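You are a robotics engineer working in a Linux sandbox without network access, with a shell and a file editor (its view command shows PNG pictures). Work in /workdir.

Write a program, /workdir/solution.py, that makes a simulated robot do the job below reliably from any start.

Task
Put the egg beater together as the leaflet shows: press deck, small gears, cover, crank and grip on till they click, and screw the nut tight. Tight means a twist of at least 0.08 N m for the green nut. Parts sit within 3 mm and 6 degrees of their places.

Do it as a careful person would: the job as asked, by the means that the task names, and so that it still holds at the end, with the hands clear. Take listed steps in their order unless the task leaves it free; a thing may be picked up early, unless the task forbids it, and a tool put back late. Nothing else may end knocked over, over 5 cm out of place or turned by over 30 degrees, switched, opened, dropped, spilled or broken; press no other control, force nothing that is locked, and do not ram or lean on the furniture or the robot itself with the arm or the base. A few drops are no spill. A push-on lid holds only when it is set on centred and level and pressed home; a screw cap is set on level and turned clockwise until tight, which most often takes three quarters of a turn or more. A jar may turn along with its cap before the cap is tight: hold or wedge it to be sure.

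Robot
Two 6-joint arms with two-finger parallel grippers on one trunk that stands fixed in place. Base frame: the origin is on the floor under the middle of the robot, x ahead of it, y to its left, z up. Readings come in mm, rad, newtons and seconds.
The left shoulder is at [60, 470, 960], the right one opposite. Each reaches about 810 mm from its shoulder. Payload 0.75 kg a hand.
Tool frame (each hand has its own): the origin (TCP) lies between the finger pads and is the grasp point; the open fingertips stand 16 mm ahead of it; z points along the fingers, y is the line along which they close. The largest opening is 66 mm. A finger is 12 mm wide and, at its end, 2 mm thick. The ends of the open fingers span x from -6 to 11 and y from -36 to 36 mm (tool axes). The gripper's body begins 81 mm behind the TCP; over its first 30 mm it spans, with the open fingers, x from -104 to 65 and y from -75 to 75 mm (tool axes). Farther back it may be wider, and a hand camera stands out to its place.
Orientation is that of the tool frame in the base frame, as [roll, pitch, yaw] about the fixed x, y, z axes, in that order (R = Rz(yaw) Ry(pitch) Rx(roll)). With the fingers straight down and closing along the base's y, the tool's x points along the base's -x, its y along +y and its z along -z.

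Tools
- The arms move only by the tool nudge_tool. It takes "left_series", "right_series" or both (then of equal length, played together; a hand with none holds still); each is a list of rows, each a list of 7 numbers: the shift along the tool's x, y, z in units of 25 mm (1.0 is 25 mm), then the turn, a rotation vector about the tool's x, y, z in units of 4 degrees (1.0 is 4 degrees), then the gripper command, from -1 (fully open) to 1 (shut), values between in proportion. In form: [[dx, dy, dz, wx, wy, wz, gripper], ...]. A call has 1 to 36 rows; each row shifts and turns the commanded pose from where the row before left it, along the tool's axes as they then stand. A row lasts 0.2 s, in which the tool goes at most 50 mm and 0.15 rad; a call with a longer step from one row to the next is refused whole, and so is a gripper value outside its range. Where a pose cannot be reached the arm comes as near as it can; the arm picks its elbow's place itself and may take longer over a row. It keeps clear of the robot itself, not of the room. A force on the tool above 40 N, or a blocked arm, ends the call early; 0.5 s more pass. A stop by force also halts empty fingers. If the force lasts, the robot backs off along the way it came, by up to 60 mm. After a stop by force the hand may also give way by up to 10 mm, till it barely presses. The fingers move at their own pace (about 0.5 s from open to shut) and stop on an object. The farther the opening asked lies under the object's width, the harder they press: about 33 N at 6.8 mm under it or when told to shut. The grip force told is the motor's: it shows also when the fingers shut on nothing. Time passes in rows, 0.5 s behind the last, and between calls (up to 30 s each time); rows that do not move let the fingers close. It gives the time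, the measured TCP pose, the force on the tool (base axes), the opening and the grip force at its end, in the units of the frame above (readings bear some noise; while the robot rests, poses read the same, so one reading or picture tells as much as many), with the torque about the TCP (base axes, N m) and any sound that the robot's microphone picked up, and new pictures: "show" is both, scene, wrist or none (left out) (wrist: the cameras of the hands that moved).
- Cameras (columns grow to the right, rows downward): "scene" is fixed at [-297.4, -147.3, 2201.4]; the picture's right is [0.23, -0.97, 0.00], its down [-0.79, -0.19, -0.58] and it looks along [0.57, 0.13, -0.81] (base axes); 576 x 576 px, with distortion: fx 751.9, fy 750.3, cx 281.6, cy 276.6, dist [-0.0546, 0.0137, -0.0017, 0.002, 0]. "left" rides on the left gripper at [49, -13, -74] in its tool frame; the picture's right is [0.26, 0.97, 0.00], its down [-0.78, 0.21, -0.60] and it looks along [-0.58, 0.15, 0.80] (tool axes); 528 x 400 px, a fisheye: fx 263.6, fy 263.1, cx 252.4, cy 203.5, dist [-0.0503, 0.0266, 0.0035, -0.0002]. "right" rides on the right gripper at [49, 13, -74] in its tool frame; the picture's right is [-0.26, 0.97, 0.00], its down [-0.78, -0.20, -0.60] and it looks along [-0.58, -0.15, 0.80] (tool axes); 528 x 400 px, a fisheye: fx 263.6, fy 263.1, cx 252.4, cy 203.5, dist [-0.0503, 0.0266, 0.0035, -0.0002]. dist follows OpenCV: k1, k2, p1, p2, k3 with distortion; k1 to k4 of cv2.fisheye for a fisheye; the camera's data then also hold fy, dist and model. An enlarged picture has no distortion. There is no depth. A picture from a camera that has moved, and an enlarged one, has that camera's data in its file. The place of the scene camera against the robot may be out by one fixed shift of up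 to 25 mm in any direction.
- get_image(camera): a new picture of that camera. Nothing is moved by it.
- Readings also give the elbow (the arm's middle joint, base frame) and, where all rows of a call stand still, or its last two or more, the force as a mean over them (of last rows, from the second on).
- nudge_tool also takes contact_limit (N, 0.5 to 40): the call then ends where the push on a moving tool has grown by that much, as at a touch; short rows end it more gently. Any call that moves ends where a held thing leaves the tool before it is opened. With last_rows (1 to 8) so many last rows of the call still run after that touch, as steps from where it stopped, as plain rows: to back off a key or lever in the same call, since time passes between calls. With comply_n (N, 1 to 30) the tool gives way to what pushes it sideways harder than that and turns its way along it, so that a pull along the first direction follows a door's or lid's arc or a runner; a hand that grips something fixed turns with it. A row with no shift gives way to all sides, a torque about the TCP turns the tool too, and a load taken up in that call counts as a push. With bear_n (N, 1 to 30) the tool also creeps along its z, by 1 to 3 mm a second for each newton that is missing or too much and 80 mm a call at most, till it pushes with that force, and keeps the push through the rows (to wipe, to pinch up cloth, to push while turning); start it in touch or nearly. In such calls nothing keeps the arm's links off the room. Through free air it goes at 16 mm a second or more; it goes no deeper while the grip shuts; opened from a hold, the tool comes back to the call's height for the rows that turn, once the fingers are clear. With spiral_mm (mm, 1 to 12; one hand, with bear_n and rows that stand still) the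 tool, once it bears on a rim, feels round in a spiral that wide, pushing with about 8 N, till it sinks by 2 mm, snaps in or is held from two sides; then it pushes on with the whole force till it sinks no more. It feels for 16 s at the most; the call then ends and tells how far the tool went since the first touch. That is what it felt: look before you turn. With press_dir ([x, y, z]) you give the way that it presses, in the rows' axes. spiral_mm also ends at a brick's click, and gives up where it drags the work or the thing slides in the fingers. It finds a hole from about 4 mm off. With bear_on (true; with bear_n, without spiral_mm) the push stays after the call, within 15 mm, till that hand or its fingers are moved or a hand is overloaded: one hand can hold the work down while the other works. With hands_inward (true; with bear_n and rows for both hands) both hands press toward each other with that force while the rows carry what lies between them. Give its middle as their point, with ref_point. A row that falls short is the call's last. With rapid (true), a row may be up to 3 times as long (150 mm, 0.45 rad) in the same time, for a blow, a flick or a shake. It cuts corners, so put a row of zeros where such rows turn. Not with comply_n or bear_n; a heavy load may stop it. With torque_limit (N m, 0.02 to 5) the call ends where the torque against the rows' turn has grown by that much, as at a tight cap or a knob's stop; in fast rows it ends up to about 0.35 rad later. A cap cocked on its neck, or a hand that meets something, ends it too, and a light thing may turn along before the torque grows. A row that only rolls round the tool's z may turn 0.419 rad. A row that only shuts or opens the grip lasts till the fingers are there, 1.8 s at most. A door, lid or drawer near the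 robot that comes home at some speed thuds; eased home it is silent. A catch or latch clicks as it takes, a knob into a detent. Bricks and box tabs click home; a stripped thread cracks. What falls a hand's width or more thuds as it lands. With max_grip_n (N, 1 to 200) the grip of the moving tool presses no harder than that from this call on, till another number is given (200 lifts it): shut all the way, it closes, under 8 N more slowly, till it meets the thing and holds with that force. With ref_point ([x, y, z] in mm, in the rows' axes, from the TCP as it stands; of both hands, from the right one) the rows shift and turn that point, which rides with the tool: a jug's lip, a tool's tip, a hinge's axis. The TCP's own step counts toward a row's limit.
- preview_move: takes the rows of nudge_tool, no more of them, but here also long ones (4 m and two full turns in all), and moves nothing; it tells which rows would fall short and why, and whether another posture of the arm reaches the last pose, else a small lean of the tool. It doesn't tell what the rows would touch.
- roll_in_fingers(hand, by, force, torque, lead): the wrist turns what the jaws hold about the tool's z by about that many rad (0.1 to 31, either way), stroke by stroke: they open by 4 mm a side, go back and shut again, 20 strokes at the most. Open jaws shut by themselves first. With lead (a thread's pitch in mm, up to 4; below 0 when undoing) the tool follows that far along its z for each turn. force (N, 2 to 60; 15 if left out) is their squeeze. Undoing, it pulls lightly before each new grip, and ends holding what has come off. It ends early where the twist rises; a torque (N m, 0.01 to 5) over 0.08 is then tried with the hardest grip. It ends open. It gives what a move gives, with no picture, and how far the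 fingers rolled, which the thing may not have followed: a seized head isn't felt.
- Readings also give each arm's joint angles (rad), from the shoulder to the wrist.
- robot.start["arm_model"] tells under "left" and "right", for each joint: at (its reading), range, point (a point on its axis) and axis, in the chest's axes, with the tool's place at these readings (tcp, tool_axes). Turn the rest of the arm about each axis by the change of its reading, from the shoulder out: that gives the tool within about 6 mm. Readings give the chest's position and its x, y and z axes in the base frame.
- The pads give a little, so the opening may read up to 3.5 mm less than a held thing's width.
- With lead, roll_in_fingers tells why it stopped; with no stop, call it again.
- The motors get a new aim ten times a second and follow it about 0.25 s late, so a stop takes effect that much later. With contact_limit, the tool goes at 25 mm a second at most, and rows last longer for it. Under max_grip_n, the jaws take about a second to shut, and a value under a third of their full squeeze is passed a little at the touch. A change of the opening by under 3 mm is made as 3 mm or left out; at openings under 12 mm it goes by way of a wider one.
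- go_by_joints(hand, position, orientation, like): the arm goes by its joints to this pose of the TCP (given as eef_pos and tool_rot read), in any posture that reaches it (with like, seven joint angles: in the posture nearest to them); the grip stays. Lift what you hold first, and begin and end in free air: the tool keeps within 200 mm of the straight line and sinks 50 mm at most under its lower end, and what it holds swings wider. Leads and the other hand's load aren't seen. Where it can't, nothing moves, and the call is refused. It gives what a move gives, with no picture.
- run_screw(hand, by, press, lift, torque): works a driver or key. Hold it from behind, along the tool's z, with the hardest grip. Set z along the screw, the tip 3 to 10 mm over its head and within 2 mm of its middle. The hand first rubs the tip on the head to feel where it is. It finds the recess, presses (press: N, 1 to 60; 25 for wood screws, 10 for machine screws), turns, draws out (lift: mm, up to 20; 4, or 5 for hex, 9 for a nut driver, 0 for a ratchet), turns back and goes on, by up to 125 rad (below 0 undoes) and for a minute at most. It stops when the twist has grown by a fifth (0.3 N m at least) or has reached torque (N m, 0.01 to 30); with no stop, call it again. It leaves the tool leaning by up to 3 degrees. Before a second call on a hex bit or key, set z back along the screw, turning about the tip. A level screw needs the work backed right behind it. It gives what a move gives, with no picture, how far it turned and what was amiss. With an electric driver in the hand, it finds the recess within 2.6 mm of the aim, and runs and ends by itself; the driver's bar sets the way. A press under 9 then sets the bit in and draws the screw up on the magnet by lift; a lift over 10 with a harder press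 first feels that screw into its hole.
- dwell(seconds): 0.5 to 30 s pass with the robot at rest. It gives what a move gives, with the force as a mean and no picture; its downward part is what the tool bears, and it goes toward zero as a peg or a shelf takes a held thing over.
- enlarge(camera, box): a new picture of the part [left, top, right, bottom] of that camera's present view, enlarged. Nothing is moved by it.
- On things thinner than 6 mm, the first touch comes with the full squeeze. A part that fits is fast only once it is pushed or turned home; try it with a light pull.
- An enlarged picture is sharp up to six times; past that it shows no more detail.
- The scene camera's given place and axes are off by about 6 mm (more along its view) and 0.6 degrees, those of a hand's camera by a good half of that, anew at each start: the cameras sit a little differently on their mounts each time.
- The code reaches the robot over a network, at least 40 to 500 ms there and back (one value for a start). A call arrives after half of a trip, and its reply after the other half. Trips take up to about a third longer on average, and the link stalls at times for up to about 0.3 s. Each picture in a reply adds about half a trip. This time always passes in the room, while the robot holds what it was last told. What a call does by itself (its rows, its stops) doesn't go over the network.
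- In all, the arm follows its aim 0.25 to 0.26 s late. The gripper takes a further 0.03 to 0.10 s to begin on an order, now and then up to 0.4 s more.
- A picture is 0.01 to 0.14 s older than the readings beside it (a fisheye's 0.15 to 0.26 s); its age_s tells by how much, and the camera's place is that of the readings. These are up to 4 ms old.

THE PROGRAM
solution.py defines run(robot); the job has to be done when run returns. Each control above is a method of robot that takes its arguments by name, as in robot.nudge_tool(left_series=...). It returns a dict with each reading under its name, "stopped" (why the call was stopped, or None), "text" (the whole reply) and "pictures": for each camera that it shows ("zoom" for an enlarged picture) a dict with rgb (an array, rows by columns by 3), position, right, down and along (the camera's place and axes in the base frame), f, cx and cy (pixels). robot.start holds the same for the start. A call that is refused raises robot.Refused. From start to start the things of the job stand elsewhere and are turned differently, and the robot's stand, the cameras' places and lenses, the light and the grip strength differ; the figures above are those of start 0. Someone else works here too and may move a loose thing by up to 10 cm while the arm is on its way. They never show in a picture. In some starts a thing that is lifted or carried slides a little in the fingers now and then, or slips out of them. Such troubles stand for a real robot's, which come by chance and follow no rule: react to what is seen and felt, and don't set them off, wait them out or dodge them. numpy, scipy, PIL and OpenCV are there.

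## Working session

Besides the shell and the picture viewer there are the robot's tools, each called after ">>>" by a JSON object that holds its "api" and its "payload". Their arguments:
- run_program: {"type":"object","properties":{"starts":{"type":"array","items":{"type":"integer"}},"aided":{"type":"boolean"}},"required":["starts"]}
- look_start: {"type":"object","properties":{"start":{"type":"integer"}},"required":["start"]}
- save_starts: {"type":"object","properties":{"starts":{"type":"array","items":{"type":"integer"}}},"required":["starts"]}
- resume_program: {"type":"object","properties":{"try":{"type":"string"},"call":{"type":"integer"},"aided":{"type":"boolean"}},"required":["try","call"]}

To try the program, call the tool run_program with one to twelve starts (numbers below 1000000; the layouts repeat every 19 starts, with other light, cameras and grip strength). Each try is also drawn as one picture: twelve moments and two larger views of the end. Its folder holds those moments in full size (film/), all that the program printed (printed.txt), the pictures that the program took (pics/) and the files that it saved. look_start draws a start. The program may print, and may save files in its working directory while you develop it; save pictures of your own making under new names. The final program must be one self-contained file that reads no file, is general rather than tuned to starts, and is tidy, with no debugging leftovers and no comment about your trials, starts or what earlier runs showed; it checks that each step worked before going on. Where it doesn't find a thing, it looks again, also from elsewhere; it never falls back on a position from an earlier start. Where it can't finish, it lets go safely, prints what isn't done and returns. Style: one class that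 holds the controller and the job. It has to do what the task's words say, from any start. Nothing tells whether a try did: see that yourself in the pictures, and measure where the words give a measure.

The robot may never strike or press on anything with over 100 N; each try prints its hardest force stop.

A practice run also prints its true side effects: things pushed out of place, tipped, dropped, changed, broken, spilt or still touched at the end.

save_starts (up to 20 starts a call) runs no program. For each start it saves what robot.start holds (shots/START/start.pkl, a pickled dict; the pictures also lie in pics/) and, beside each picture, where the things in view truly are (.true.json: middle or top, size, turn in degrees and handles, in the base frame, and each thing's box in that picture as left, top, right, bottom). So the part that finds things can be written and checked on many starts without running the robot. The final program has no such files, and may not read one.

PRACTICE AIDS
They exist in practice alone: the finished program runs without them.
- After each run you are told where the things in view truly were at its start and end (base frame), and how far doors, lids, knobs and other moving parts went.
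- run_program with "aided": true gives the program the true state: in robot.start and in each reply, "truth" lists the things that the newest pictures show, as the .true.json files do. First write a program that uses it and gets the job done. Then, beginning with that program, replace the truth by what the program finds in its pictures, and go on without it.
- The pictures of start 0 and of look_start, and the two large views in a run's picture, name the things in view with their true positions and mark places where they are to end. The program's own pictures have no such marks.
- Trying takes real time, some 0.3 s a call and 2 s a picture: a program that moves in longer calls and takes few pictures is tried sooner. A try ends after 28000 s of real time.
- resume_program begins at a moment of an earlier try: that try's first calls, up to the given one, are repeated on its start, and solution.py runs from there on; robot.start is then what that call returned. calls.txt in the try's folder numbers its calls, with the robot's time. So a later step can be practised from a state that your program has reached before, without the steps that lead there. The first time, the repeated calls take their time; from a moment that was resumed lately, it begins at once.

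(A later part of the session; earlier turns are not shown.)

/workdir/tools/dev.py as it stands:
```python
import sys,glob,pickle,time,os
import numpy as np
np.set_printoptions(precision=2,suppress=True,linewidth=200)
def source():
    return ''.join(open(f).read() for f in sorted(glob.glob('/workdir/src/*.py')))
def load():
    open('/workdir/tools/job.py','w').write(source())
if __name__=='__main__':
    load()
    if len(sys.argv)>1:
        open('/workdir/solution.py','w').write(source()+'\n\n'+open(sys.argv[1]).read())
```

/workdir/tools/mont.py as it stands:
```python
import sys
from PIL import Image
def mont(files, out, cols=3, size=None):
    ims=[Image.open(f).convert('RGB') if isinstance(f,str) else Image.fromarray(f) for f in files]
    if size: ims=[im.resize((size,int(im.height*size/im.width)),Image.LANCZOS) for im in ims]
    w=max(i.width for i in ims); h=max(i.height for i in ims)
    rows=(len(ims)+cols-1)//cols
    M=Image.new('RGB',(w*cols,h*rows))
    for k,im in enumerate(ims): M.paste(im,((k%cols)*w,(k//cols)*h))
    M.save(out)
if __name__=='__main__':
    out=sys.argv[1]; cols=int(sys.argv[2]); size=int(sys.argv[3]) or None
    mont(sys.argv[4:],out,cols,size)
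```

```bash
cd /workdir; cat src/c_cal.py src/c_find.py src/d_choose.py
```

```text
    # ---- Pictures and calibration ----

    def make_view(self, hand, reply):
        self.listen(reply)
        (picture,) = reply["pictures"].values()
        view = Record(hand=hand, rgb=picture["rgb"], joints=self.joints(hand), dist=picture.get("dist"),
                      focal=np.array([picture["f"], picture.get("fy", picture["f"])]),
                      centre=np.array([picture["cx"], picture["cy"]]),
                      arms=[(side, self.joints(side), self.opening(side)) for side in HANDS])
        self.place_view(view)
        return view

    def place_view(self, view):
        view.place, view.axes = self.camera_pose(view.hand, view.joints)
        view.hands = [(*self.true_forward(side, joints)[:2], opening) for side, joints, opening in view.arms]

    def camera_pose(self, hand, joints, errors=None):
        arm = self.arms[hand]
        errors = arm.errors if errors is None else errors
        tcp, tool, _ = self.true_forward(hand, joints, errors)
        return tcp + tool @ (arm.mount[0] + errors[12:15]), tool @ turn(errors[15:18]) @ arm.mount[1]

    def look(self, hand):
        """The whole picture of a hand's camera."""
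        view = self.make_view(hand, self.robot.get_image(camera=hand))
        self.arms[hand].lens = view
        return view

    def zoom(self, hand, points, margin):
        """An enlarged picture of a hand's camera that takes in these points with a margin."""
        lens = Record(**vars(self.arms[hand].lens))
        lens.place, lens.axes = self.camera_pose(hand, self.joints(hand))
        size = np.array(lens.rgb.shape[1::-1])
        pixels = np.clip(project(lens, points), 0, size)
        margin *= lens.focal[0] / np.linalg.norm(points.mean(0) - lens.place)
        half = np.clip(np.ptp(pixels, axis=0).max() / 2 + margin, 42, 150)
        middle = np.clip((pixels.min(0) + pixels.max(0)) / 2, half, size - half)
        box = np.round(np.r_[middle - half, middle + half]).astype(int).tolist()
        return self.make_view(hand, self.robot.enlarge(camera=hand, box=box))

    @staticmethod
    def grain(view):
        """The worktop's grain as seen from straight above, and where it is plain to see."""
        pixels = project(view, GRID)
        grey = np.log(sample(view.rgb, pixels).astype(np.float32).mean(2) + 10)
        grain = blur(grey, 1.0) - blur(grey, 4.0)
        reach = np.linalg.norm(GRID - view.place, axis=2)
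        coarseness = reach ** 2 / (view.place[2] - TOP) / view.focal[0]
        inside = sample(np.ones(view.rgb.shape[:2], np.float32), pixels) > 0.99
        edges = np.abs(blur(grey, 2.0) - blur(grey, 6.0)) > 0.13
        return grain, ~widen(edges | ~inside | (coarseness > 2.8), 5)

    @staticmethod
    def match_grain(first, second, search, half=12):
        """Pairs of cells at which two maps of the grain show the same patch."""
        room = ~widen(~first[1], 2 * half + 1) & ~widen(~second[1], half)
        border = search + half
        pairs = []
        for cell in np.argwhere(room[border:-border:16, border:-border:16]) * 16 + border:
            i, j = cell
            score = cv2.matchTemplate(second[0][i - border:i + border + 1, j - border:j + border + 1],
                                      first[0][i - half:i + half + 1, j - half:j + half + 1],
                                      cv2.TM_CCOEFF_NORMED)
            a, b = np.unravel_index(score.argmax(), score.shape)
            if score[a, b] > 0.6 and 0 < a < 2 * search and 0 < b < 2 * search:
                peaks = np.array([score[a - 1:a + 2, b], score[a, b - 1:b + 2]])
                fine = (peaks[:, 2] - peaks[:, 0]) / (2 * (peaks @ [-1, 2, -1]) + 1e-9)
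                pairs.append([cell, cell + [a - search, b - search] + fine])
        return np.reshape(pairs, (-1, 2, 2))

    def calibrate(self, views):
        """Fit the errors of both arms, so that all views agree about the worktop's grain."""
        for search, spreads in ((50, (30, 15, 8, 4, 2, 1)), (8, (2, 1, 0.5)), (3, (0.5, 0.4))):
            maps = [self.grain(view) for view in views]
            links = []
            for i, j in zip(*np.triu_indices(len(views), 1)):
                cells = self.match_grain(maps[i], maps[j], search)
                if len(cells) >= 6:
                    points = GRID[0, 0] + np.pad(cells, ((0, 0), (0, 0), (0, 1)))
                    links.append([(k, (points[:, side] - views[k].place) @ views[k].axes)
                                  for side, k in enumerate((i, j))])
            if not links:
                return 0, np.inf
            for spread in spreads:
                misses = self.refine_errors(views, links, spread)
        return int((misses < 1).sum()), float(np.median(misses))

    def refine_errors(self, views, links, spread):
        """One robust least-squares step on the arms' errors and a small slack of each view."""
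        count = len(ERROR_SPREAD)
        slack = np.tile([0.25, 0.25, 0.25, 0.04 * DEG, 0.04 * DEG, 0.04 * DEG], len(views))
        chain = np.c_[np.zeros((6 * len(views), 2 * count)), np.diag(slack)]
        for k, view in enumerate(views):
            errors = self.arms[view.hand].errors
            for i, change in enumerate(np.diag(ERROR_SPREAD) * 1e-3):
                place, axes = self.camera_pose(view.hand, view.joints, errors + change)
                chain[6 * k:6 * k + 6, HANDS.index(view.hand) * count + i] = 1e3 * np.r_[
                    place - view.place, turn_of(axes @ view.axes.T)]
        normal, pull, misses = np.zeros((len(slack),) * 2), np.zeros(len(slack)), []
        for link in links:
            spots, slopes = [], []
            for k, rays in link:
                rays = rays @ views[k].axes.T
                rays = rays * (TOP - views[k].place[2]) / rays[:, 2:]
                slide = np.eye(3)[:2] - rays[:, :2, None] / rays[:, 2:, None] * UP
                spots.append((views[k].place + rays)[:, :2])
                slopes.append(np.concatenate([slide, np.cross(rays[:, None], slide)], 2))
            miss, slope = spots[0] - spots[1], np.concatenate([slopes[0], -slopes[1]], 2)
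            misses.append(np.linalg.norm(miss, axis=1))
            weight = 1 / (spread ** 2 + misses[-1] ** 2)
            index = np.concatenate([6 * k + np.arange(6) for k, _ in link])
            normal[np.ix_(index, index)] += np.einsum("n,nai,naj->ij", weight, slope, slope)
            pull[index] += np.einsum("n,nai,na->i", weight, slope, miss)
        now = np.r_[np.concatenate([self.arms[hand].errors / ERROR_SPREAD for hand in HANDS]),
                    np.zeros(len(slack))]
        step = -np.linalg.solve(chain.T @ normal @ chain + np.eye(len(now)), chain.T @ pull + now)
        for i, hand in enumerate(HANDS):
            self.arms[hand].errors += step[i * count:(i + 1) * count] * ERROR_SPREAD
        for view in views:
            self.place_view(view)
        return np.concatenate(misses)

    def survey(self, offset=np.zeros(3)):
        """Pictures of the worktop that the empty hands take from many poses."""
        for hand in HANDS[::-1] if not self.things else sorted(HANDS, key=lambda hand: -self.pose(hand)[0][2]):
            self.park(hand)
        roof = max([part_points(thing)[:, 2].max() for thing in self.built]) + 25
        views = []
        for hand in HANDS:
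            for *place, lean, azimuth, roll in SURVEY[hand] * (self.arms[hand].load is None):
                place, axes = place + offset, leaning(lean * DEG, azimuth * DEG, roll * DEG)
                place[2] += max(0, roof - self.body(hand, (place, axes))[:, 2].min())
                if self.solve(hand, place, axes) is not None:
                    self.arms[hand].grip = -1.0
                    self.travel(hand, place, axes, rest=3)
                    views.append(self.look(hand))
            self.park(hand)
        return views

    # ---- Finding the parts ----

    @staticmethod
    def layers(views, points):
        """The logarithm of the colours that each view shows at a grid of points."""
        return np.ma.array([np.log(sample(view.rgb, project(view, points)) + np.float32(8)) for view in views],
                           mask=[np.dstack([widen(~shown(view, points), 3)] * 3) for view in views])

    def balance(self, views):
        """Note the colour in which each view shows the worktop."""
        layers = self.layers(views, GRID[160:360:4, 170:900:4]).reshape(len(views), -1, 3)
        grounds = np.ma.median(layers, 1, keepdims=True)
        for _ in range(3):
            common = np.ma.median(layers - grounds, 0)
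            grounds = np.ma.median(layers - common + np.ma.median(common, 0), 1, keepdims=True)
        for view, ground in zip(views, grounds.filled(4)):
            view.ground = ground

    def tints(self, views, points):
        """Redness, blueness and lightness against the worktop, as most views show them at a grid of points."""
        layers = self.layers(views, points) - np.array([view.ground for view in views])[:, None]
        red, green, blue = np.ma.median(layers, 0).filled(-3).transpose(2, 0, 1)
        return np.dstack([red - green, blue - green, (red + green + blue) / 3]).astype(np.float32)

    def map_area(self, tints):
        """Note where the worktop begins, where the hob does and where the leaflet's foot runs."""
        bare = (np.abs(blur(tints, 1.0) + [0, 0, 0.15]) < [0.15, 0.1, 0.5]).all(2)
        x, y = CELLS[..., 0], CELLS[..., 1]
        share = bare[:, np.abs(y[0] + 130) < 320].mean(1)
        runs = np.cumsum(share < 0.33)
        rows = x[(runs == np.bincount(runs, share).argmax()) & (share >= 0.33), 0]
        rear = (x > rows[-1] - 170) & (x < rows[-1] - 10)
        bands = ((y + 0.4 * x + 1000) / 4).astype(int)[rear]
        left = 4 * np.flatnonzero(np.bincount(bands, bare[rear]) > 60)[-1] - 1000
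        self.area = Record(front=rows[0], back=rows[-1] - 8, left=left - 12)

    def inside(self, points, margin):
        """Which points are over the free strip of the worktop, by a margin."""
        x, y = points[..., 0], points[..., 1]
        return (x > self.area.front + margin) & (x < self.area.back - margin) & (y + 0.4 * x < self.area.left - margin)

    @staticmethod
    def likeness(tints, *kinds):
        """How much each cell has the colour of one of these parts, from 0 to 1."""
        return np.max([np.exp(-0.5 * (((tints - LOOKS[kind].tint) / LOOKS[kind].spread) ** 2).sum(2))
                       for kind in kinds], 0)

    @staticmethod
    def patches(likeness, looks):
        """The middles of the best few patches that fill a part's disc and leave a ring round it empty."""
        radius = np.linalg.norm(np.mgrid[-45:46, -45:46] * 2.0, axis=0)
        disc, ring = radius <= looks.inner, np.abs(radius - looks.outer - 5) < 5
        score = cv2.filter2D(likeness, -1, disc / disc.sum() - 1.5 * ring / ring.sum(),
                             borderType=cv2.BORDER_CONSTANT)
        labels = cv2.connectedComponents(np.uint8(widen(likeness > 0.3, 3)))[1]
        spots = []
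        while len(spots) < 3 and score.max() > 0.2:
            peak = CELLS[np.unravel_index(score.argmax(), score.shape)]
            near = np.linalg.norm(CELLS - peak, axis=2)
            patch = np.isin(labels, labels[near <= looks.inner]) & (labels > 0) & (near < 1.6 * looks.outer)
            spots.append(CELLS[patch].mean(0) if looks.outer > 1.5 * looks.inner and patch.any() else peak)
            score[near < 1.6 * looks.outer] = 0
        return spots

    def pin_down(self, things, views, reach, spins=(UP * 0,)):
        """Fit parts that stand together to the nearest whole pictures; the share of their edges that was found."""
        spot = middle(things[0])
        near = sorted((view for view in views if shown(view, spot[None])[0]),
                      key=lambda view: np.linalg.norm(view.place - spot))[:7]
        if len(near) < 2:
            return 0.0
        scene = self.things + [thing for thing in things if not among(thing, self.things)]
        if len(spins) > 1:
            search(near, things, scene, (reach, reach, 0), spins)
        search(near, things, scene, (reach, reach, 0))
        found = fit(near, [(things, spot, [3, 3, 0.3, 0, 0, 0.1])], scene, np.geomspace(2, 0.8, 5), 1.5)
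        self.show("pin", near[:0], things, found)
        return share(found)

    def key(self, things, views, height):
        """Turn parts to the two marks, pins or holes, that they have at a height."""
        pivot = things[0].place
        angles = np.arange(360) * DEG
        rings = np.array([[radius * heading(angle) + height * UP for angle in angles] for radius in (28, 30, 32)])
        tints = self.tints(views, pivot + rings).mean(0)
        odd = np.linalg.norm((tints - np.median(tints, 0)) * [2, 2, 1], axis=1)
        odd = blur(np.tile(odd[:180] + odd[180:], 3)[None], 10)[0, 180:360]
        spin = wrap(angles[odd.argmax()] - bearing(things[0].axes[:, 0]), np.pi)
        for thing in things:
            displace(thing, 0, spin * UP, pivot)

    def find_beater(self, views):
        """Find the jar with all that is on it."""
        jar = self.built[0]
        height, kinds = (93, ("deck", "cover")) if jar.covered else (7, ("jar",))
        likeness = self.likeness(self.tints(views, CELLS + height * UP), *kinds) * self.inside(CELLS, -20)
        cranked = any(thing.kind == "crank" for thing in self.built)
        for spot in self.patches(likeness, LOOKS[kinds[0]]):
            shift = spot - jar.place
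            for thing in self.built:
                thing.place = thing.place + shift
            self.pin_down(self.built, views, 10, yaws(2 * np.pi * cranked, 0.1))
            if not cranked:
                self.key(self.built, views, height + 5 * jar.covered)
            if self.pin_down(self.built, views, 2) > SEEN:
                return
        raise Trouble("the jar is not seen")

    def find(self, thing, views, tints):
        """Find a part on the worktop by its colour and its edges; False if it is not seen."""
        free = self.inside(CELLS, 0)
        for other in self.things:
            free &= distance_to(other, CELLS.reshape(-1, 3) + 3 * UP).reshape(free.shape) > 8
        best = 0.0
        for spot in self.patches(self.likeness(tints, thing.kind) * free, LOOKS[thing.kind]):
            for tilt, height in [(0, 0), *RESTS.get(thing.kind, ())]:
                guess = part(thing.kind, spot + height * UP, turn([0, tilt, 0]))
                guess.place[:2] += (spot - middle(guess))[:2]
                span = 2 * np.pi if tilt else {"crank": 2 * np.pi, "rack": np.pi}.get(thing.kind, 0)
                merit = self.pin_down([guess], views, 10, yaws(span, 0.15))
                if merit > best:
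                    best, thing.place, thing.axes = merit, guess.place, guess.axes
            if best > 0.55:
                break
        if thing.kind == "deck":
            self.key([thing], views, 13)
        return best > SEEN

    def find_whisk(self, whisk, views):
        """Find a whisk on a pin of the rack; False if it is not seen."""
        for rack in self.every("rack"):
            for x in (-38, 38):
                whisk.place, whisk.axes = rack.place + rack.axes @ [x, 0, 14], rack.axes
                taken = any(np.linalg.norm(other.place - whisk.place) < 20 for other in self.things)
                if not taken and self.pin_down([whisk], views, 4, yaws(np.pi / 3, 0.1)) > 0.4:
                    return True
        return False

    def every(self, kind):
        return [thing for thing in self.parts if thing.kind == kind]

    def take_stock(self, views):
        """Find the beater in a survey's views and, if both hands took part, all that is still loose."""
        self.balance(views)
        if len({view.hand for view in views}) < 2:
            return self.find_beater(views)
        tints = self.tints(views, CELLS + 7 * UP)
        self.map_area(tints)
        self.things = list(self.built)
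        self.find_beater(views)
        for thing in self.parts:
            if not among(thing, self.things):
                if self.find_whisk(thing, views) if thing.kind == "whisk" else self.find(thing, views, tints):
                    self.things.append(thing)


    # ---- Choosing a grasp ----

    @staticmethod
    def grasp_pose(thing, grasp):
        """The tool's pose for a grasp, which is (lean, azimuth, roll)."""
        lean, azimuth, roll = grasp
        spot = thing.place + PARTS[thing.kind].height * thing.axes[:, 2]
        if not is_lying(thing):
            axes = leaning(lean, azimuth)
            return spot + heading(azimuth) - axes @ TIP, axes
        axes = leaning(lean, bearing(-thing.axes[:, 2]), roll)
        depth = min(5.8, spot[2] - TOP - 3.3) - 6 * abs(np.sin(lean))
        return spot + depth / np.cos(lean) * axes[:, 2] - axes @ (TIP - [6, 0, 0]), axes

    def grasps(self, hand, thing):
        """The ways in which a hand might take a part."""
        if is_lying(thing):
            return [(lean * DEG, 0, roll) for lean in range(-50, 56, 5) for roll in (0, np.pi)]
        azimuths = (round(self.azimuth(hand, thing.place) / (10 * DEG)) + np.arange(-8, 9)) * 10 * DEG
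        if thing.kind == "crank":
            azimuths = azimuths[np.abs(wrap(azimuths - bearing(thing.axes[:, 0]), np.pi)) < 30 * DEG]
        return [(lean * DEG, azimuth, 0) for lean in range(30, 66, 5) for azimuth in azimuths]

    def ease(self, hand, place, axes, thing, rise, margin):
        """How well a hand that holds a part comes down to a pose: 0 at best, -inf if not at all."""
        stretch = self.stretch(hand, place + rise * UP, axes)
        if stretch > REACH or any(self.posture(hand, place + z * UP, axes) is None for z in (0, rise)):
            return -np.inf
        points = [place + z * UP + hand_points(PARTS[thing.kind].width + spare) @ axes.T
                  for z, spare in ((0, 0), (0, margin), (12, margin), (25, margin))]
        room = self.clearance(np.concatenate(points), [thing], 12)
        if room < 1.5:
            return -np.inf
        aside = axes[:, 2] @ heading(self.azimuth(hand, place) + np.pi / 2) / 0.45
        return -(aside ** 2 + 6 / room - 0.5 + (max(stretch - 540, 0) / 45) ** 2)

    def choose(self, thing, goals, known=None):
        """The best way to carry a part to one of the goals, each of which has a merit of its own."""
        known = {} if known is None else known
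        best = Record(ease=-np.inf)
        for hand in HANDS:
            picks = []
            for grasp in self.grasps(hand, thing):
                place, axes = self.grasp_pose(thing, grasp)
                picks.append((0.5 * self.ease(hand, place, axes, thing, 20, 12), grasp))
            for ease, grasp in sorted(picks, reverse=True):
                if ease <= best.ease:
                    break
                place, axes = self.grasp_pose(thing, grasp)
                for goal in goals:
                    spin = goal.axes @ thing.axes.T
                    pose = goal.place + spin @ (place - thing.place), spin @ axes
                    merit = ease + goal.merit
                    if goal.rise > 0:
                        merit -= ((pose[1][2, 2] + 0.67) / 0.26) ** 2 + 9 * (pose[1][2, 0] > 0)
                    key = (hand, *np.round(pose[0]), *np.round(20 * pose[1].ravel()))
                    if merit > best.ease and key not in known:
                        known[key] = self.ease(hand, *pose, thing, goal.rise or 20, 4)
                    if merit > best.ease and merit + known[key] > best.ease:
                        best = Record(ease=merit + known[key], hand=hand, grasp=grasp, goal=goal)
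        return best

    @staticmethod
    def goals(thing, place, spins, rise):
        """Poses of a part at a place, turned by these spins; upright if it is to come down from a rise."""
        axes = righting(thing.axes[:, 2]) @ thing.axes if rise else thing.axes
        return [Record(place=place, axes=turn(spin * UP) @ axes, rise=rise, merit=0.0) for spin in spins]

    def free_spots(self, thing):
        """Places among the parts' first ones where a part could be put down, the handiest first."""
        spots = [thing.place] * bool(thing.place[2] < TOP + 12)
        grid = GRID[::35, ::35].reshape(-1, 3)
        grid = grid[self.inside(grid, 45)] + (thing.place[2] - TOP) * is_lying(thing) * UP
        for spot in sorted(grid, key=lambda spot: np.linalg.norm(spot[:2] - [370, 0])):
            points = part_points(part(thing.kind, spot + 30 * UP, thing.axes))
            if self.clearance(np.r_[points, points - 8 * UP] * [1, 1, 0] + (TOP + 25) * UP, [thing]) >= 25:
                spots.append(spot)
        return spots

    def plan(self, thing, goals_of):
        """The best way to carry a part to its goal or, if there is no good one, to a handier place."""
        known = {}
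        direct = self.choose(thing, goals_of(thing), known)
        best = Record(ease=direct.ease + 3)
        keyed = is_lying(thing) or thing.kind in ("deck", "crank")
        for spot in self.free_spots(thing)[:12]:
            if best.ease > -5:
                break
            for spins in np.arange(0, 360, 30)[:, None] * DEG if keyed else [SPINS]:
                stops = self.goals(thing, spot, spins, 0)
                first = self.choose(thing, stops)
                if first.ease > best.ease:
                    was, thing.place, thing.axes = (thing.place, thing.axes), spot, first.goal.axes
                    first.ease = 0.3 * first.ease + self.choose(thing, goals_of(thing), known).ease
                    thing.place, thing.axes = was
                    best = max(best, first, key=lambda way: way.ease)
        if best.ease == -np.inf:
            raise Trouble(f"the {thing.kind} cannot be reached")
        return best if hasattr(best, "hand") else direct
```

```bash
cd /workdir; cat src/e_hand.py src/f_job.py tools/devjob.py tools/lg.sh
```

```text
    # ---- Taking and holding ----

    def locate(self, hand, thing):
        """Fit a loose part to an enlarged picture."""
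        views = [self.zoom(hand, part_points(thing), 10)]
        period = SHAPES[thing.kind].period
        spins = yaws(min(period, 0.3), max(min(period / 8, 0.03), 0.01))
        if is_lying(thing):
            spins = np.r_[yaws(0.4, 0.04), yaws(0.4, 0.04) + np.pi * UP]
        search(views, [thing], self.things, (7, 7, 0))
        search(views, [thing], self.things, (2, 2, 0.8), spins)
        tilt = 0.01 if thing.kind == "whisk" else 0
        found = fit(views, [([thing], middle(thing), [2, 2, 0.3, tilt, tilt, 0.05])], self.things)
        self.show("locate", views, [thing], found)
        if share(found) < PLAIN:
            raise Trouble(f"the {thing.kind} is not where it was")

    def take_up(self, hand, thing, grasp):
        """Take a part and lift it a little; False if from close by it turns out to lie otherwise."""
        arm, spec = self.arms[hand], PARTS[thing.kind]
        place, planned = self.grasp_pose(thing, grasp)
        arm.grip = 1 - (spec.width + 14) / 33
        self.travel(hand, *self.raised(hand, place, planned, place[2] + 24)[-1], rest=2)
        self.locate(hand, thing)
        place, axes = self.grasp_pose(thing, grasp)
        if axes[:, 1] @ planned[:, 1] < 0.9:
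            return False
        self.move(hand, (place + 7 * UP, axes))
        self.settle(hand, place + 3 * UP, axes, 1.0)
        self.settle(hand, place, axes, 0.6)
        width = self.set_grip(hand, 0)
        print(f"took the {thing.kind}: {width:.1f} wide")
        tcp, tool = self.pose(hand)
        arm.load, arm.hold = thing, ((thing.place - tcp) @ tool, tool.T @ thing.axes)
        arm.hold[0][1] -= (arm.hold[0] + spec.height * arm.hold[1][:, 2])[1]
        self.check_hold(hand)
        self.move(hand, *self.raised(hand, tcp, tool, tcp[2] + 22), step=6)
        return True

    def check_hold(self, hand):
        """Make sure by the fingers' opening that the load is between them."""
        arm = self.arms[hand]
        if arm.load is not None and abs(self.opening(hand) - PARTS[arm.load.kind].width + 1) > 3.4:
            kind, arm.load = arm.load.kind, None
            raise Trouble(f"the {kind} is not in the {hand} hand")

    def let_go(self, hand, margin=7):
        """Open the fingers a little and draw them away."""
        self.arms[hand].load = None
        self.set_grip(hand, self.opening(hand) + 1.5 + margin)
        tcp, tool = self.pose(hand)
        self.move(hand, *self.raised(hand, tcp, tool, tcp[2] + 30), step=6)

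    def carry_pose(self, hand, place, axes):
        """The tool's pose that gives its load this pose."""
        hold = self.arms[hand].hold
        return place - axes @ hold[1].T @ hold[0], axes @ hold[1].T

    def put_down(self, hand, goal):
        """Put the load down on the worktop."""
        arm = self.arms[hand]
        place, axes = self.carry_pose(hand, goal.place, goal.axes)
        self.travel(hand, place + 20 * UP, axes)
        self.settle(hand, place + 6 * UP, axes, 1.0)
        self.sink(hand, place, axes, EASY)
        self.relax(hand)
        arm.load.place[2], arm.load.axes = goal.place[2], goal.axes
        self.let_go(hand, 14)

    # ---- Setting on ----

    @staticmethod
    def spot(site, height):
        """The point at a height over the worktop on the axis of a site, which is (host, x)."""
        host, x = site
        return host.place + host.axes @ [x, 0, height - PARTS[host.kind].seat]

    def aligned(self, hand, site, height):
        """The tool's pose that holds its load upright over a site, with its foot at this height."""
        load = self.arms[hand].load
        axes = righting(load.axes[:, 2]) @ load.axes
        if load.kind == "deck":
            axes = turn(wrap(bearing(site[0].axes[:, 0]) - bearing(axes[:, 0]), np.pi) * UP) @ axes
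        return self.carry_pose(hand, self.spot(site, height), axes)

    def watch(self, hand, spot, worker):
        """Bring a hand's camera to where it sees a spot from the side of the other hand's work."""
        busy = cKDTree(np.concatenate([self.body(OTHER[hand], (worker[0] + rise * UP, worker[1]))
                                       for rise in (-75, -50, -25, 0, 25)]))
        facing = bearing(worker[1][:, 2])
        best = -np.inf, None
        for azimuth in self.azimuth(hand, spot) + np.arange(-40, 41, 10) * DEG:
            for down in np.array([12, 22, 32]) * DEG:
                for distance in (150, 180, 210, 250, 300):
                    axes = leaning(70 * DEG - down, azimuth)
                    place = (spot - distance * (np.cos(down) * heading(azimuth) - np.sin(down) * UP)
                             - axes @ self.arms[hand].mount[0])
                    merit = (abs(np.sin(azimuth - facing)) - distance / 300 - abs(down - 22 * DEG))
                    if merit > best[0] and self.posture(hand, place, axes) is not None:
                        points = self.body(hand, (place, axes), 66)
                        if min(self.clearance(points), busy.query(points)[0].min() - 16) > 24:
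                            best = merit, (place, axes)
        if best[1] is None:
            raise Trouble(f"the {hand} camera cannot be brought near")
        self.arms[hand].grip = -1.0
        self.travel(hand, *best[1])

    def sight(self, hand, thing, site, reach):
        """Fit a part at or near its site, and the beater, to close views of both cameras."""
        arm, host = self.arms[hand], site[0]
        pin = self.spot(site, PARTS[thing.kind].gate)
        span = np.r_[part_points(thing), pin + 25 * STAR]
        views = [self.zoom(side, span, 2) for side in (hand, OTHER[hand])]
        tcp, tool = self.pose(hand)
        loose = [host] * (host.kind in ("whisk", "crank"))
        rigid = [other for other in self.built if not among(other, loose)]
        search(views[:1], self.built, self.things, (reach, reach, 0))
        register(views[1], self.built, self.things, (5, 5, 5))
        if host.kind == "crank":
            search(views, loose, self.things, (0.8, 0.8, 0), yaws(0.5, 0.015), pivot=host.place)
        period = SHAPES[thing.kind].period
        search(views, [thing], self.things, (reach, 1.5 if arm.load else reach, reach), axes=tool)
        if period:
            search(views, [thing], self.things, (1, 1, 1), yaws(min(period, 0.4), min(period / 8, 0.03)))
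        groups = [([thing], tcp + tool @ TIP if arm.load else middle(thing), [1.5, 1.5, 1.5, 0.03, 0.03, 0.03]),
                  (rigid, pin, [2, 2, 1.5, 0.005, 0.005, 0.03])]
        groups += [(loose, pin, [1.5, 1.5, 0.5, 0.003, 0.003, 0.03])] * len(loose)
        found = fit(views, groups, self.things)
        self.show("sight", views, [thing, *self.built], found)
        if share(found[1]) < SEEN:
            raise Trouble("the jar is not where it was")
        if share(found[0]) < PLAIN:
            raise Trouble(f"the {thing.kind} is not where it should be")
        if arm.load:
            arm.hold = (thing.place - tcp) @ tool, tool.T @ thing.axes

    def sink(self, hand, place, axes, force, gate=5.0):
        """Go straight down toward a pose till a click or a push; how far above it the hand stays.

        The push is an easy one down to the gate, a height over the pose, and full only near the end.
        """
        push, heard, trim = 0.0, len(self.sounds), np.zeros(6)
        height = self.pose(hand)[0][2]
        while len(self.sounds) == heard and height > place[2] - 8:
            now = self.joints(hand)
            depth = 0.5 if push else np.clip(height - place[2], 1.5, 4.0)
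            goal = np.r_[place[:2] + trim[:2], height - depth], turn(trim[3:]) @ axes
            joints = self.line(hand, now, [goal], 99)[-1]
            lags = self.lags(hand, joints)
            lag = np.where([0, 1, 1, 0, 0, 0], lags[1], lags.mean(0)) if push else np.where(joints < now, *lags)
            if not self.send(hand, [joints - lag - push * self.forward(hand, now)[2][2] / STIFFNESS]):
                break
            before, height = height, self.pose(hand)[0][2]
            self.trace("sink", hand, place, axes, push)
            limit = force if height - place[2] < 5 else min(force, GUIDED) if height - place[2] < gate else EASY
            if push > EASY:
                trim += 0.5 * apart((place, axes), self.pose(hand))
            if before - height > 2.5:
                push = 0.0
            elif before - height < 0.5 and push >= limit:
                break
            elif before - height < 0.5 or push > EASY:
                push = min(limit, push + max(1.5, 0.3 * min(push, 10)))
        self.check_hold(hand)
        return height - place[2]

    def relax(self, hand):
        """Stop pushing."""
        now = self.joints(hand)
        self.send(hand, [now - self.lags(hand, now).mean(0)])

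    def bring(self, hand, site, axes):
        """Carry the load over a site, and bring the other hand's camera to watch."""
        spec = PARTS[self.arms[hand].load.kind]
        hover = self.carry_pose(hand, self.spot(site, spec.entry), axes)
        self.travel(hand, *hover)
        self.watch(OTHER[hand], self.spot(site, spec.gate + (35 if spec.gate < 50 else -5)), hover)

    def aim(self, hand, site):
        """Bring the load's hole right over the site's pin."""
        arm = self.arms[hand]
        spec = PARTS[arm.load.kind]
        self.sight(hand, arm.load, site, 5)
        self.move(hand, self.aligned(hand, site, max(spec.gate + 7, arm.load.place[2] - TOP - 60)))
        self.settle(hand, *self.aligned(hand, site, spec.gate + 5), 0.8, arm.hold[0])
        self.sight(hand, arm.load, site, 3)
        self.settle(hand, *self.aligned(hand, site, spec.gate + 2.5), 0.5, arm.hold[0])

    def set_on(self, hand, site):
        """Set the load on its site and press it home."""
        kind = self.arms[hand].load.kind
        spec = PARTS[kind]
        heard = len(self.sounds)
        for _ in range(5):
            self.aim(hand, site)
            left = self.sink(hand, *self.aligned(hand, site, spec.seat), FIRM if spec.clicks else 2 * EASY,
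                             spec.gate - spec.seat - 6)
            self.relax(hand)
            if any("snap" in sound for sound in self.sounds[heard:]) if spec.clicks else left < 3:
                return
            self.move(hand, self.aligned(hand, site, spec.gate + 7), step=5)
        raise Trouble(f"the {kind} does not go home")

    def show(self, *_):
        pass

    def trace(self, *_):
        pass

    # ---- The nut ----

    def sweep(self, hand, nut, lean):
        """The longest clockwise run of azimuths along which a hand can go round the nut."""
        best, run = [], []
        for azimuth in self.azimuth(hand, nut.place) + np.arange(55, -56, -5) * DEG:
            pose = self.grasp_pose(nut, (lean, azimuth, 0))
            clear = self.ease(hand, *pose, nut, 10, 16) > -np.inf
            run = run + [azimuth] if clear else []
            best = max(best, run, key=len)
        return best

    # ---- The job ----

    def seats(self, thing, site):
        """The poses that a part may have on its site."""
        spec, spins = PARTS[thing.kind], SPINS
        if thing.kind == "deck":
            spins = bearing(site[0].axes[:, 0]) - bearing(thing.axes[:, 0]) + np.array([0, np.pi])
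        goals = self.goals(thing, self.spot(site, spec.seat), spins, spec.entry - spec.seat)
        if thing.kind == "crank":
            nearer = min(HANDS, key=lambda hand: np.linalg.norm(site[0].place - self.arms[hand].shoulder))
            aside = -100 * DEG if nearer == "left" else 100 * DEG
            for goal in goals:
                goal.merit = -(wrap(bearing(goal.axes[:, 0]) - aside) / (20 * DEG)) ** 2
        return goals

    def fetch(self, thing, site):
        """Take a part, unless it is in hand, and bring it over its site; the hand that holds it."""
        for hand, arm in self.arms.items():
            if arm.load is thing:
                self.bring(hand, site, arm.goal.axes)
                return hand
        if not among(thing, self.things):
            raise Trouble(f"the {thing.kind} is not seen")
        for _ in range(5):
            way = self.plan(thing, lambda thing: self.seats(thing, site))
            print("PLAN", thing.kind, way.hand, np.round(np.array(way.grasp) / DEG), way.goal.rise, round(way.ease, 1))
            self.arms[way.hand].goal = way.goal
            if self.take_up(way.hand, thing, way.grasp):
                if way.goal.rise:
                    return self.fetch(thing, site)
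                self.put_down(way.hand, way.goal)
        raise Trouble(f"the {thing.kind} cannot be taken the right way round")

    def put_on(self, thing, site):
        """Fetch a part, set it on its site, let it go and make sure that it is home."""
        hand = self.fetch(thing, site)
        self.set_on(hand, site)
        self.let_go(hand)
        self.sight(hand, thing, site, 3)
        seat = self.spot(site, PARTS[thing.kind].seat)
        print("home?", np.round(thing.place - seat, 1))
        if np.linalg.norm(thing.place - seat) > 2.5 or thing.axes[2, 2] < np.cos(5 * DEG):
            raise Trouble(f"the {thing.kind} is not home")
        thing.place, thing.axes = seat, righting(thing.axes[:, 2]) @ thing.axes
        self.built.append(thing)
        self.trace_done(thing)

    def persist(self, step, *arguments):
        """Do a step; if it goes wrong, look at everything anew, each time from elsewhere, and try again."""
        for attempt in range(6):
            try:
                if attempt:
                    self.take_stock(self.survey(-25 * (attempt > 1) * heading(2.0 * attempt)))
                return step(*arguments)
            except Trouble as trouble:
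                print(f"{trouble}; looking again")
                self.trace_trouble()
                last = trouble
        raise last

    def put_both_on(self, things, sites):
        """Set two like parts on their sites, each on the one that suits it better."""
        def worth(order):
            return sum(max(self.choose(thing, self.seats(thing, site)).ease, -20)
                       for thing, site in zip(order, sites))
        for thing, site in zip(max(things, things[::-1], key=worth), sites):
            self.persist(self.put_on, thing, site)

    def get_ready(self):
        """Calibrate both arms and find the parts."""
        for hand in HANDS:
            self.synchronise(hand, self.joints(hand) - self.lags(hand, self.joints(hand))[0])
        views = self.survey()
        agreed, miss = self.calibrate(views)
        print(f"calibrated on {agreed} patches that agree to {miss:.2f} mm")
        self.trace_survey(views)
        self.take_stock(views)

    def assemble(self):
        (jar,), (deck,), (crank,), whisks = map(self.every, ("jar", "deck", "crank", "whisk"))
        pins = [(jar, x) for x in SIDES]
        pins.sort(key=lambda pin: -np.linalg.norm(self.spot(pin, 0) - self.arms["left"].shoulder))
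        self.put_both_on(whisks, pins)
        self.persist(self.put_on, deck, (jar, 0))
        jar.covered = True
        for whisk in whisks:
            whisk.covered = True
            whisk.place = min((self.spot((deck, x), PARTS["whisk"].seat) for x in SIDES),
                              key=lambda spot: np.linalg.norm(spot - whisk.place))
        self.persist(self.put_on, *self.every("drive"), (deck, 0))
        self.put_both_on(self.every("gear"), [(whisk, 0) for whisk in whisks])
        self.persist(self.put_on, *self.every("cover"), (deck, 0))
        self.persist(self.put_on, crank, (deck, 0))
        self.persist(self.put_on, *self.every("grip"), (crank, 50))

    def trace_done(self, *_):
        pass

    trace_trouble = trace_survey = trace_done
from dev import *; from job import *
from PIL import Image
import copy,traceback
NAMES=dict(drive='drive gear',gear='small gear',grip='crank grip',nut='green nut',cover='gear cover',crank='crank arm',deck='gear deck',whisk='beater whisk',jar='beating jar',rack='whisk rack')
class Dev(EggBeater):
    """dev helpers: keep views, checkpoint state for resume"""
    def __init__(s,robot):
        s.calls=0; s.kept=[]; s.raw=robot; s.log=[]; s.nshow=0; outer=s
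        class W:
            start=robot.start; Refused=getattr(robot,'Refused',Exception)
            def __getattr__(w,n):
                def f(**k):
                    outer.calls+=1; r=getattr(robot,n)(**k)
                    if 'truth' in r: outer.note_truth(r['truth'])
                    return r
                return f
        s.truth={}
        if robot.start.get('clock',1)==0: super().__init__(W())
        else: s.robot=W()
        if 'truth' in robot.start: s.note_truth(robot.start['truth'])
    def note_truth(s,T):
        for n in {t['name'] for t in T}:
            new=[t for t in T if t['name']==n]
            if n in('small gear','beater whisk') and len(new)==1 and len(s.truth.get(n,[]))==2:
                old=s.truth[n]; k=int(np.argmin([np.linalg.norm(np.subtract(o['centre'],new[0]['centre'])) for o in old])); old[k]=new[0]
            else: s.truth[n]=new
    def make_view(s,hand,reply):
        v=super().make_view(hand,reply); (p,)=reply['pictures'].values(); v.given=(p['position'],np.c_[p['right'],p['down'],p['along']],*s.read_pose(hand))
        return v
    def take(s,r):
        n=len(s.sounds); super().take(r)
        for x in s.sounds[n:]: print('   SOUND',s.calls,x)
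        if getattr(s,'verbose',0): print('     TEXT',[l for l in r['text'].splitlines() if not l.startswith(('left_','right_','chest','clock'))])
        if r['stopped']: print('   STOPPED',s.calls,r['stopped'])
        for h in HANDS:
            a=s.arms[h]
            if a.command is not None: s.log.append((s.calls,h,s.joints(h),a.command.copy(),np.r_[r[h+'_wrist_force'],r[h+'_wrist_torque']]))
    def from_truth(s):
        s.things=[]
        for kind,n in NAMES.items():
            for t in s.truth[n]:
                c=np.array(t['centre']); yaw=t['yaw']*DEG; c[:2]+=[-0.0075*c[1]+3,0.0075*c[0]+1]
                R=turn([0,0,yaw]); p=np.array([c[0],c[1],t['foot_top_z'][0]])
                if kind=='crank': p-=23*R[:,0]
                if kind=='grip': R=turn([0,0,yaw-100*DEG])@turn([0,87*DEG,0]); p=c-15*R[:,2]
                s.things.append(part(kind,p,R))
        s.built=s.things[:0]+[s.get('jar')]; d=s.get('deck').place
        s.area=Record(back=max(t.place[0]+SHAPES[t.kind].bulk[-1][1] for t in s.things)+10,left=d[1]+.4*d[0]+140,front=min(t.place[0] for t in s.things)-50)
    def get(s,kind,k=0): return [t for t in getattr(s,'parts',s.things) if t.kind==kind][k]
    def keep(s,tag,v):
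        v.tag=tag; v.tool=s.pose(v.hand); s.kept.append(v); Image.fromarray(v.rgb).save(f'k{len(s.kept)-1:03d}_{tag}.png'); return v
    def show(s,tag,views,things,found):
        name=f's{s.nshow:03d}_{tag}_{things[0].kind}'; s.nshow+=1
        print(f'[{s.calls}]',name,fmt(things[0].place),'tilt',fmt(things[0].axes[:2,2]/DEG),'yaw',round(bearing(things[0].axes[:,0])/DEG,1),'found',' '.join('%d/%d'%tuple(x) for x in np.reshape(found,(-1,2))))
        if not views: return
        mont([overlay(v,things,s.things,k=1.5) for v in views],name+'.jpg',len(views))
        pickle.dump(dict(views=[Record(**{k:x for k,x in vars(v).items() if k!='gradients'}) for v in views],things=s.things,shown=things,built=s.built,arms=s.arms),open(name+'.pkl','wb'))
    def trace(s,tag,hand,place,axes,push=0):
        a=s.arms[hand]; pt=a.hold[0] if a.load is not None else np.zeros(3); d,w=s.miss(hand,place,axes,pt)
        print(f'  {tag}{s.calls}',fmt(-d),'r',fmt(-w/DEG),'P%.0f'%push,'F',fmt(s.reading[hand+'_wrist_force'],0))
    def dump(s): pickle.dump(dict(views=s.kept,arms=s.arms,truth=s.truth,log=s.log),open('kept.pkl','wb'))
    def checkpoint(s,name):
        print('CHECKPOINT',name,'call',s.calls)
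        pickle.dump({k:v for k,v in vars(s).items() if k not in('robot','raw','kept','log')},open(f'cp_{name}.pkl','wb'))
    def restore(s,path):
        vars(s).update(pickle.load(open(path,'rb')))
        for h,a in s.arms.items():
            if a.play[0,1]>1.2*DEG: a.play=PLAY.copy()
            if not hasattr(a,'joints'):
                n=int(path.split('_start')[1].split('/')[0]); st=pickle.load(open(f'/workdir/shots/{n}/start.pkl','rb')); r=s.reading; s.reading=st; m=s.make_arm(h).mount; s.reading=r
                a.errors[12:15]+=a.mount[0]-m[0]; a.errors[15:18]+=turn_of(a.mount[1]@m[1].T); a.mount=m
        for t in s.things: vars(t).setdefault('covered',False)
        if getattr(s,'raw',None) is not None and 'left_joint angles' in s.raw.start: s.reading=s.raw.start
        n=len(s.sounds); EggBeater.take(s,s.reading); del s.sounds[n:]
def fmt(v,n=1): return ' '.join(f'{x:.{n}f}' for x in v)
def ball(c,r): return np.asarray(c,float)+r*np.r_[np.eye(3),-np.eye(3)]
def overlay(v,things,scene=None,k=2,flip=True):
    im=cv2.resize(v.rgb,None,fx=k,fy=k,interpolation=cv2.INTER_CUBIC)
    for i,t in enumerate(things):
        pts,px,n=visible_edges(v,t,scene or things)
        for p in px: cv2.circle(im,tuple(int(x) for x in np.round(((p+.5)*k-.5)*8)),7,(0,255,255) if i==0 else (255,0,255),-1,cv2.LINE_AA,3)
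    return np.ascontiguousarray(im[::-1,::-1]) if flip and v.hand!='scene' else im
from mont import mont
def say_truth(j,*kinds):
    for k in kinds:
        for t in j.truth[NAMES[k]]: print('   TRUE',k,t['centre'],t['foot_top_z'],t['yaw'])
def _done(s,t):
    print('DONE',t.kind,'clock',s.reading['clock'],'calls',s.calls); say_truth(s,t.kind,'jar')
Dev.trace_done=_done
def _trouble(s):
    print('TROUBLE at call',s.calls,'clock',s.reading['clock']); s.ntrouble=getattr(s,'ntrouble',0)+1
    if s.ntrouble>5: raise RuntimeError('too many troubles')
def _survey(s,views):
    pickle.dump(dict(views=views,arms=s.arms,truth=s.truth),open(f'survey{s.calls}.pkl','wb'))
Dev.trace_trouble=_trouble; Dev.trace_survey=_survey
def say_truth(j,*kinds):
    for k in kinds:
        for t in j.truth.get(NAMES[k],[]): print('   TRUE',k,t['centre'],t['foot_top_z'],t['yaw'])
#!/bin/bash
# usage: lg.sh RUN [pattern]
for d in /workdir/runs/$1*; do echo "== $(basename $d)"; grep -E "${2:-^calib|^DONE|again|Trouble|Error|STOPPED|thud|crack}" $d/log.txt | sed 's/ clock / /; s/ calls / #/; s/^DONE //' | cut -c1-170 | tr '\n' ';'; echo; done
```

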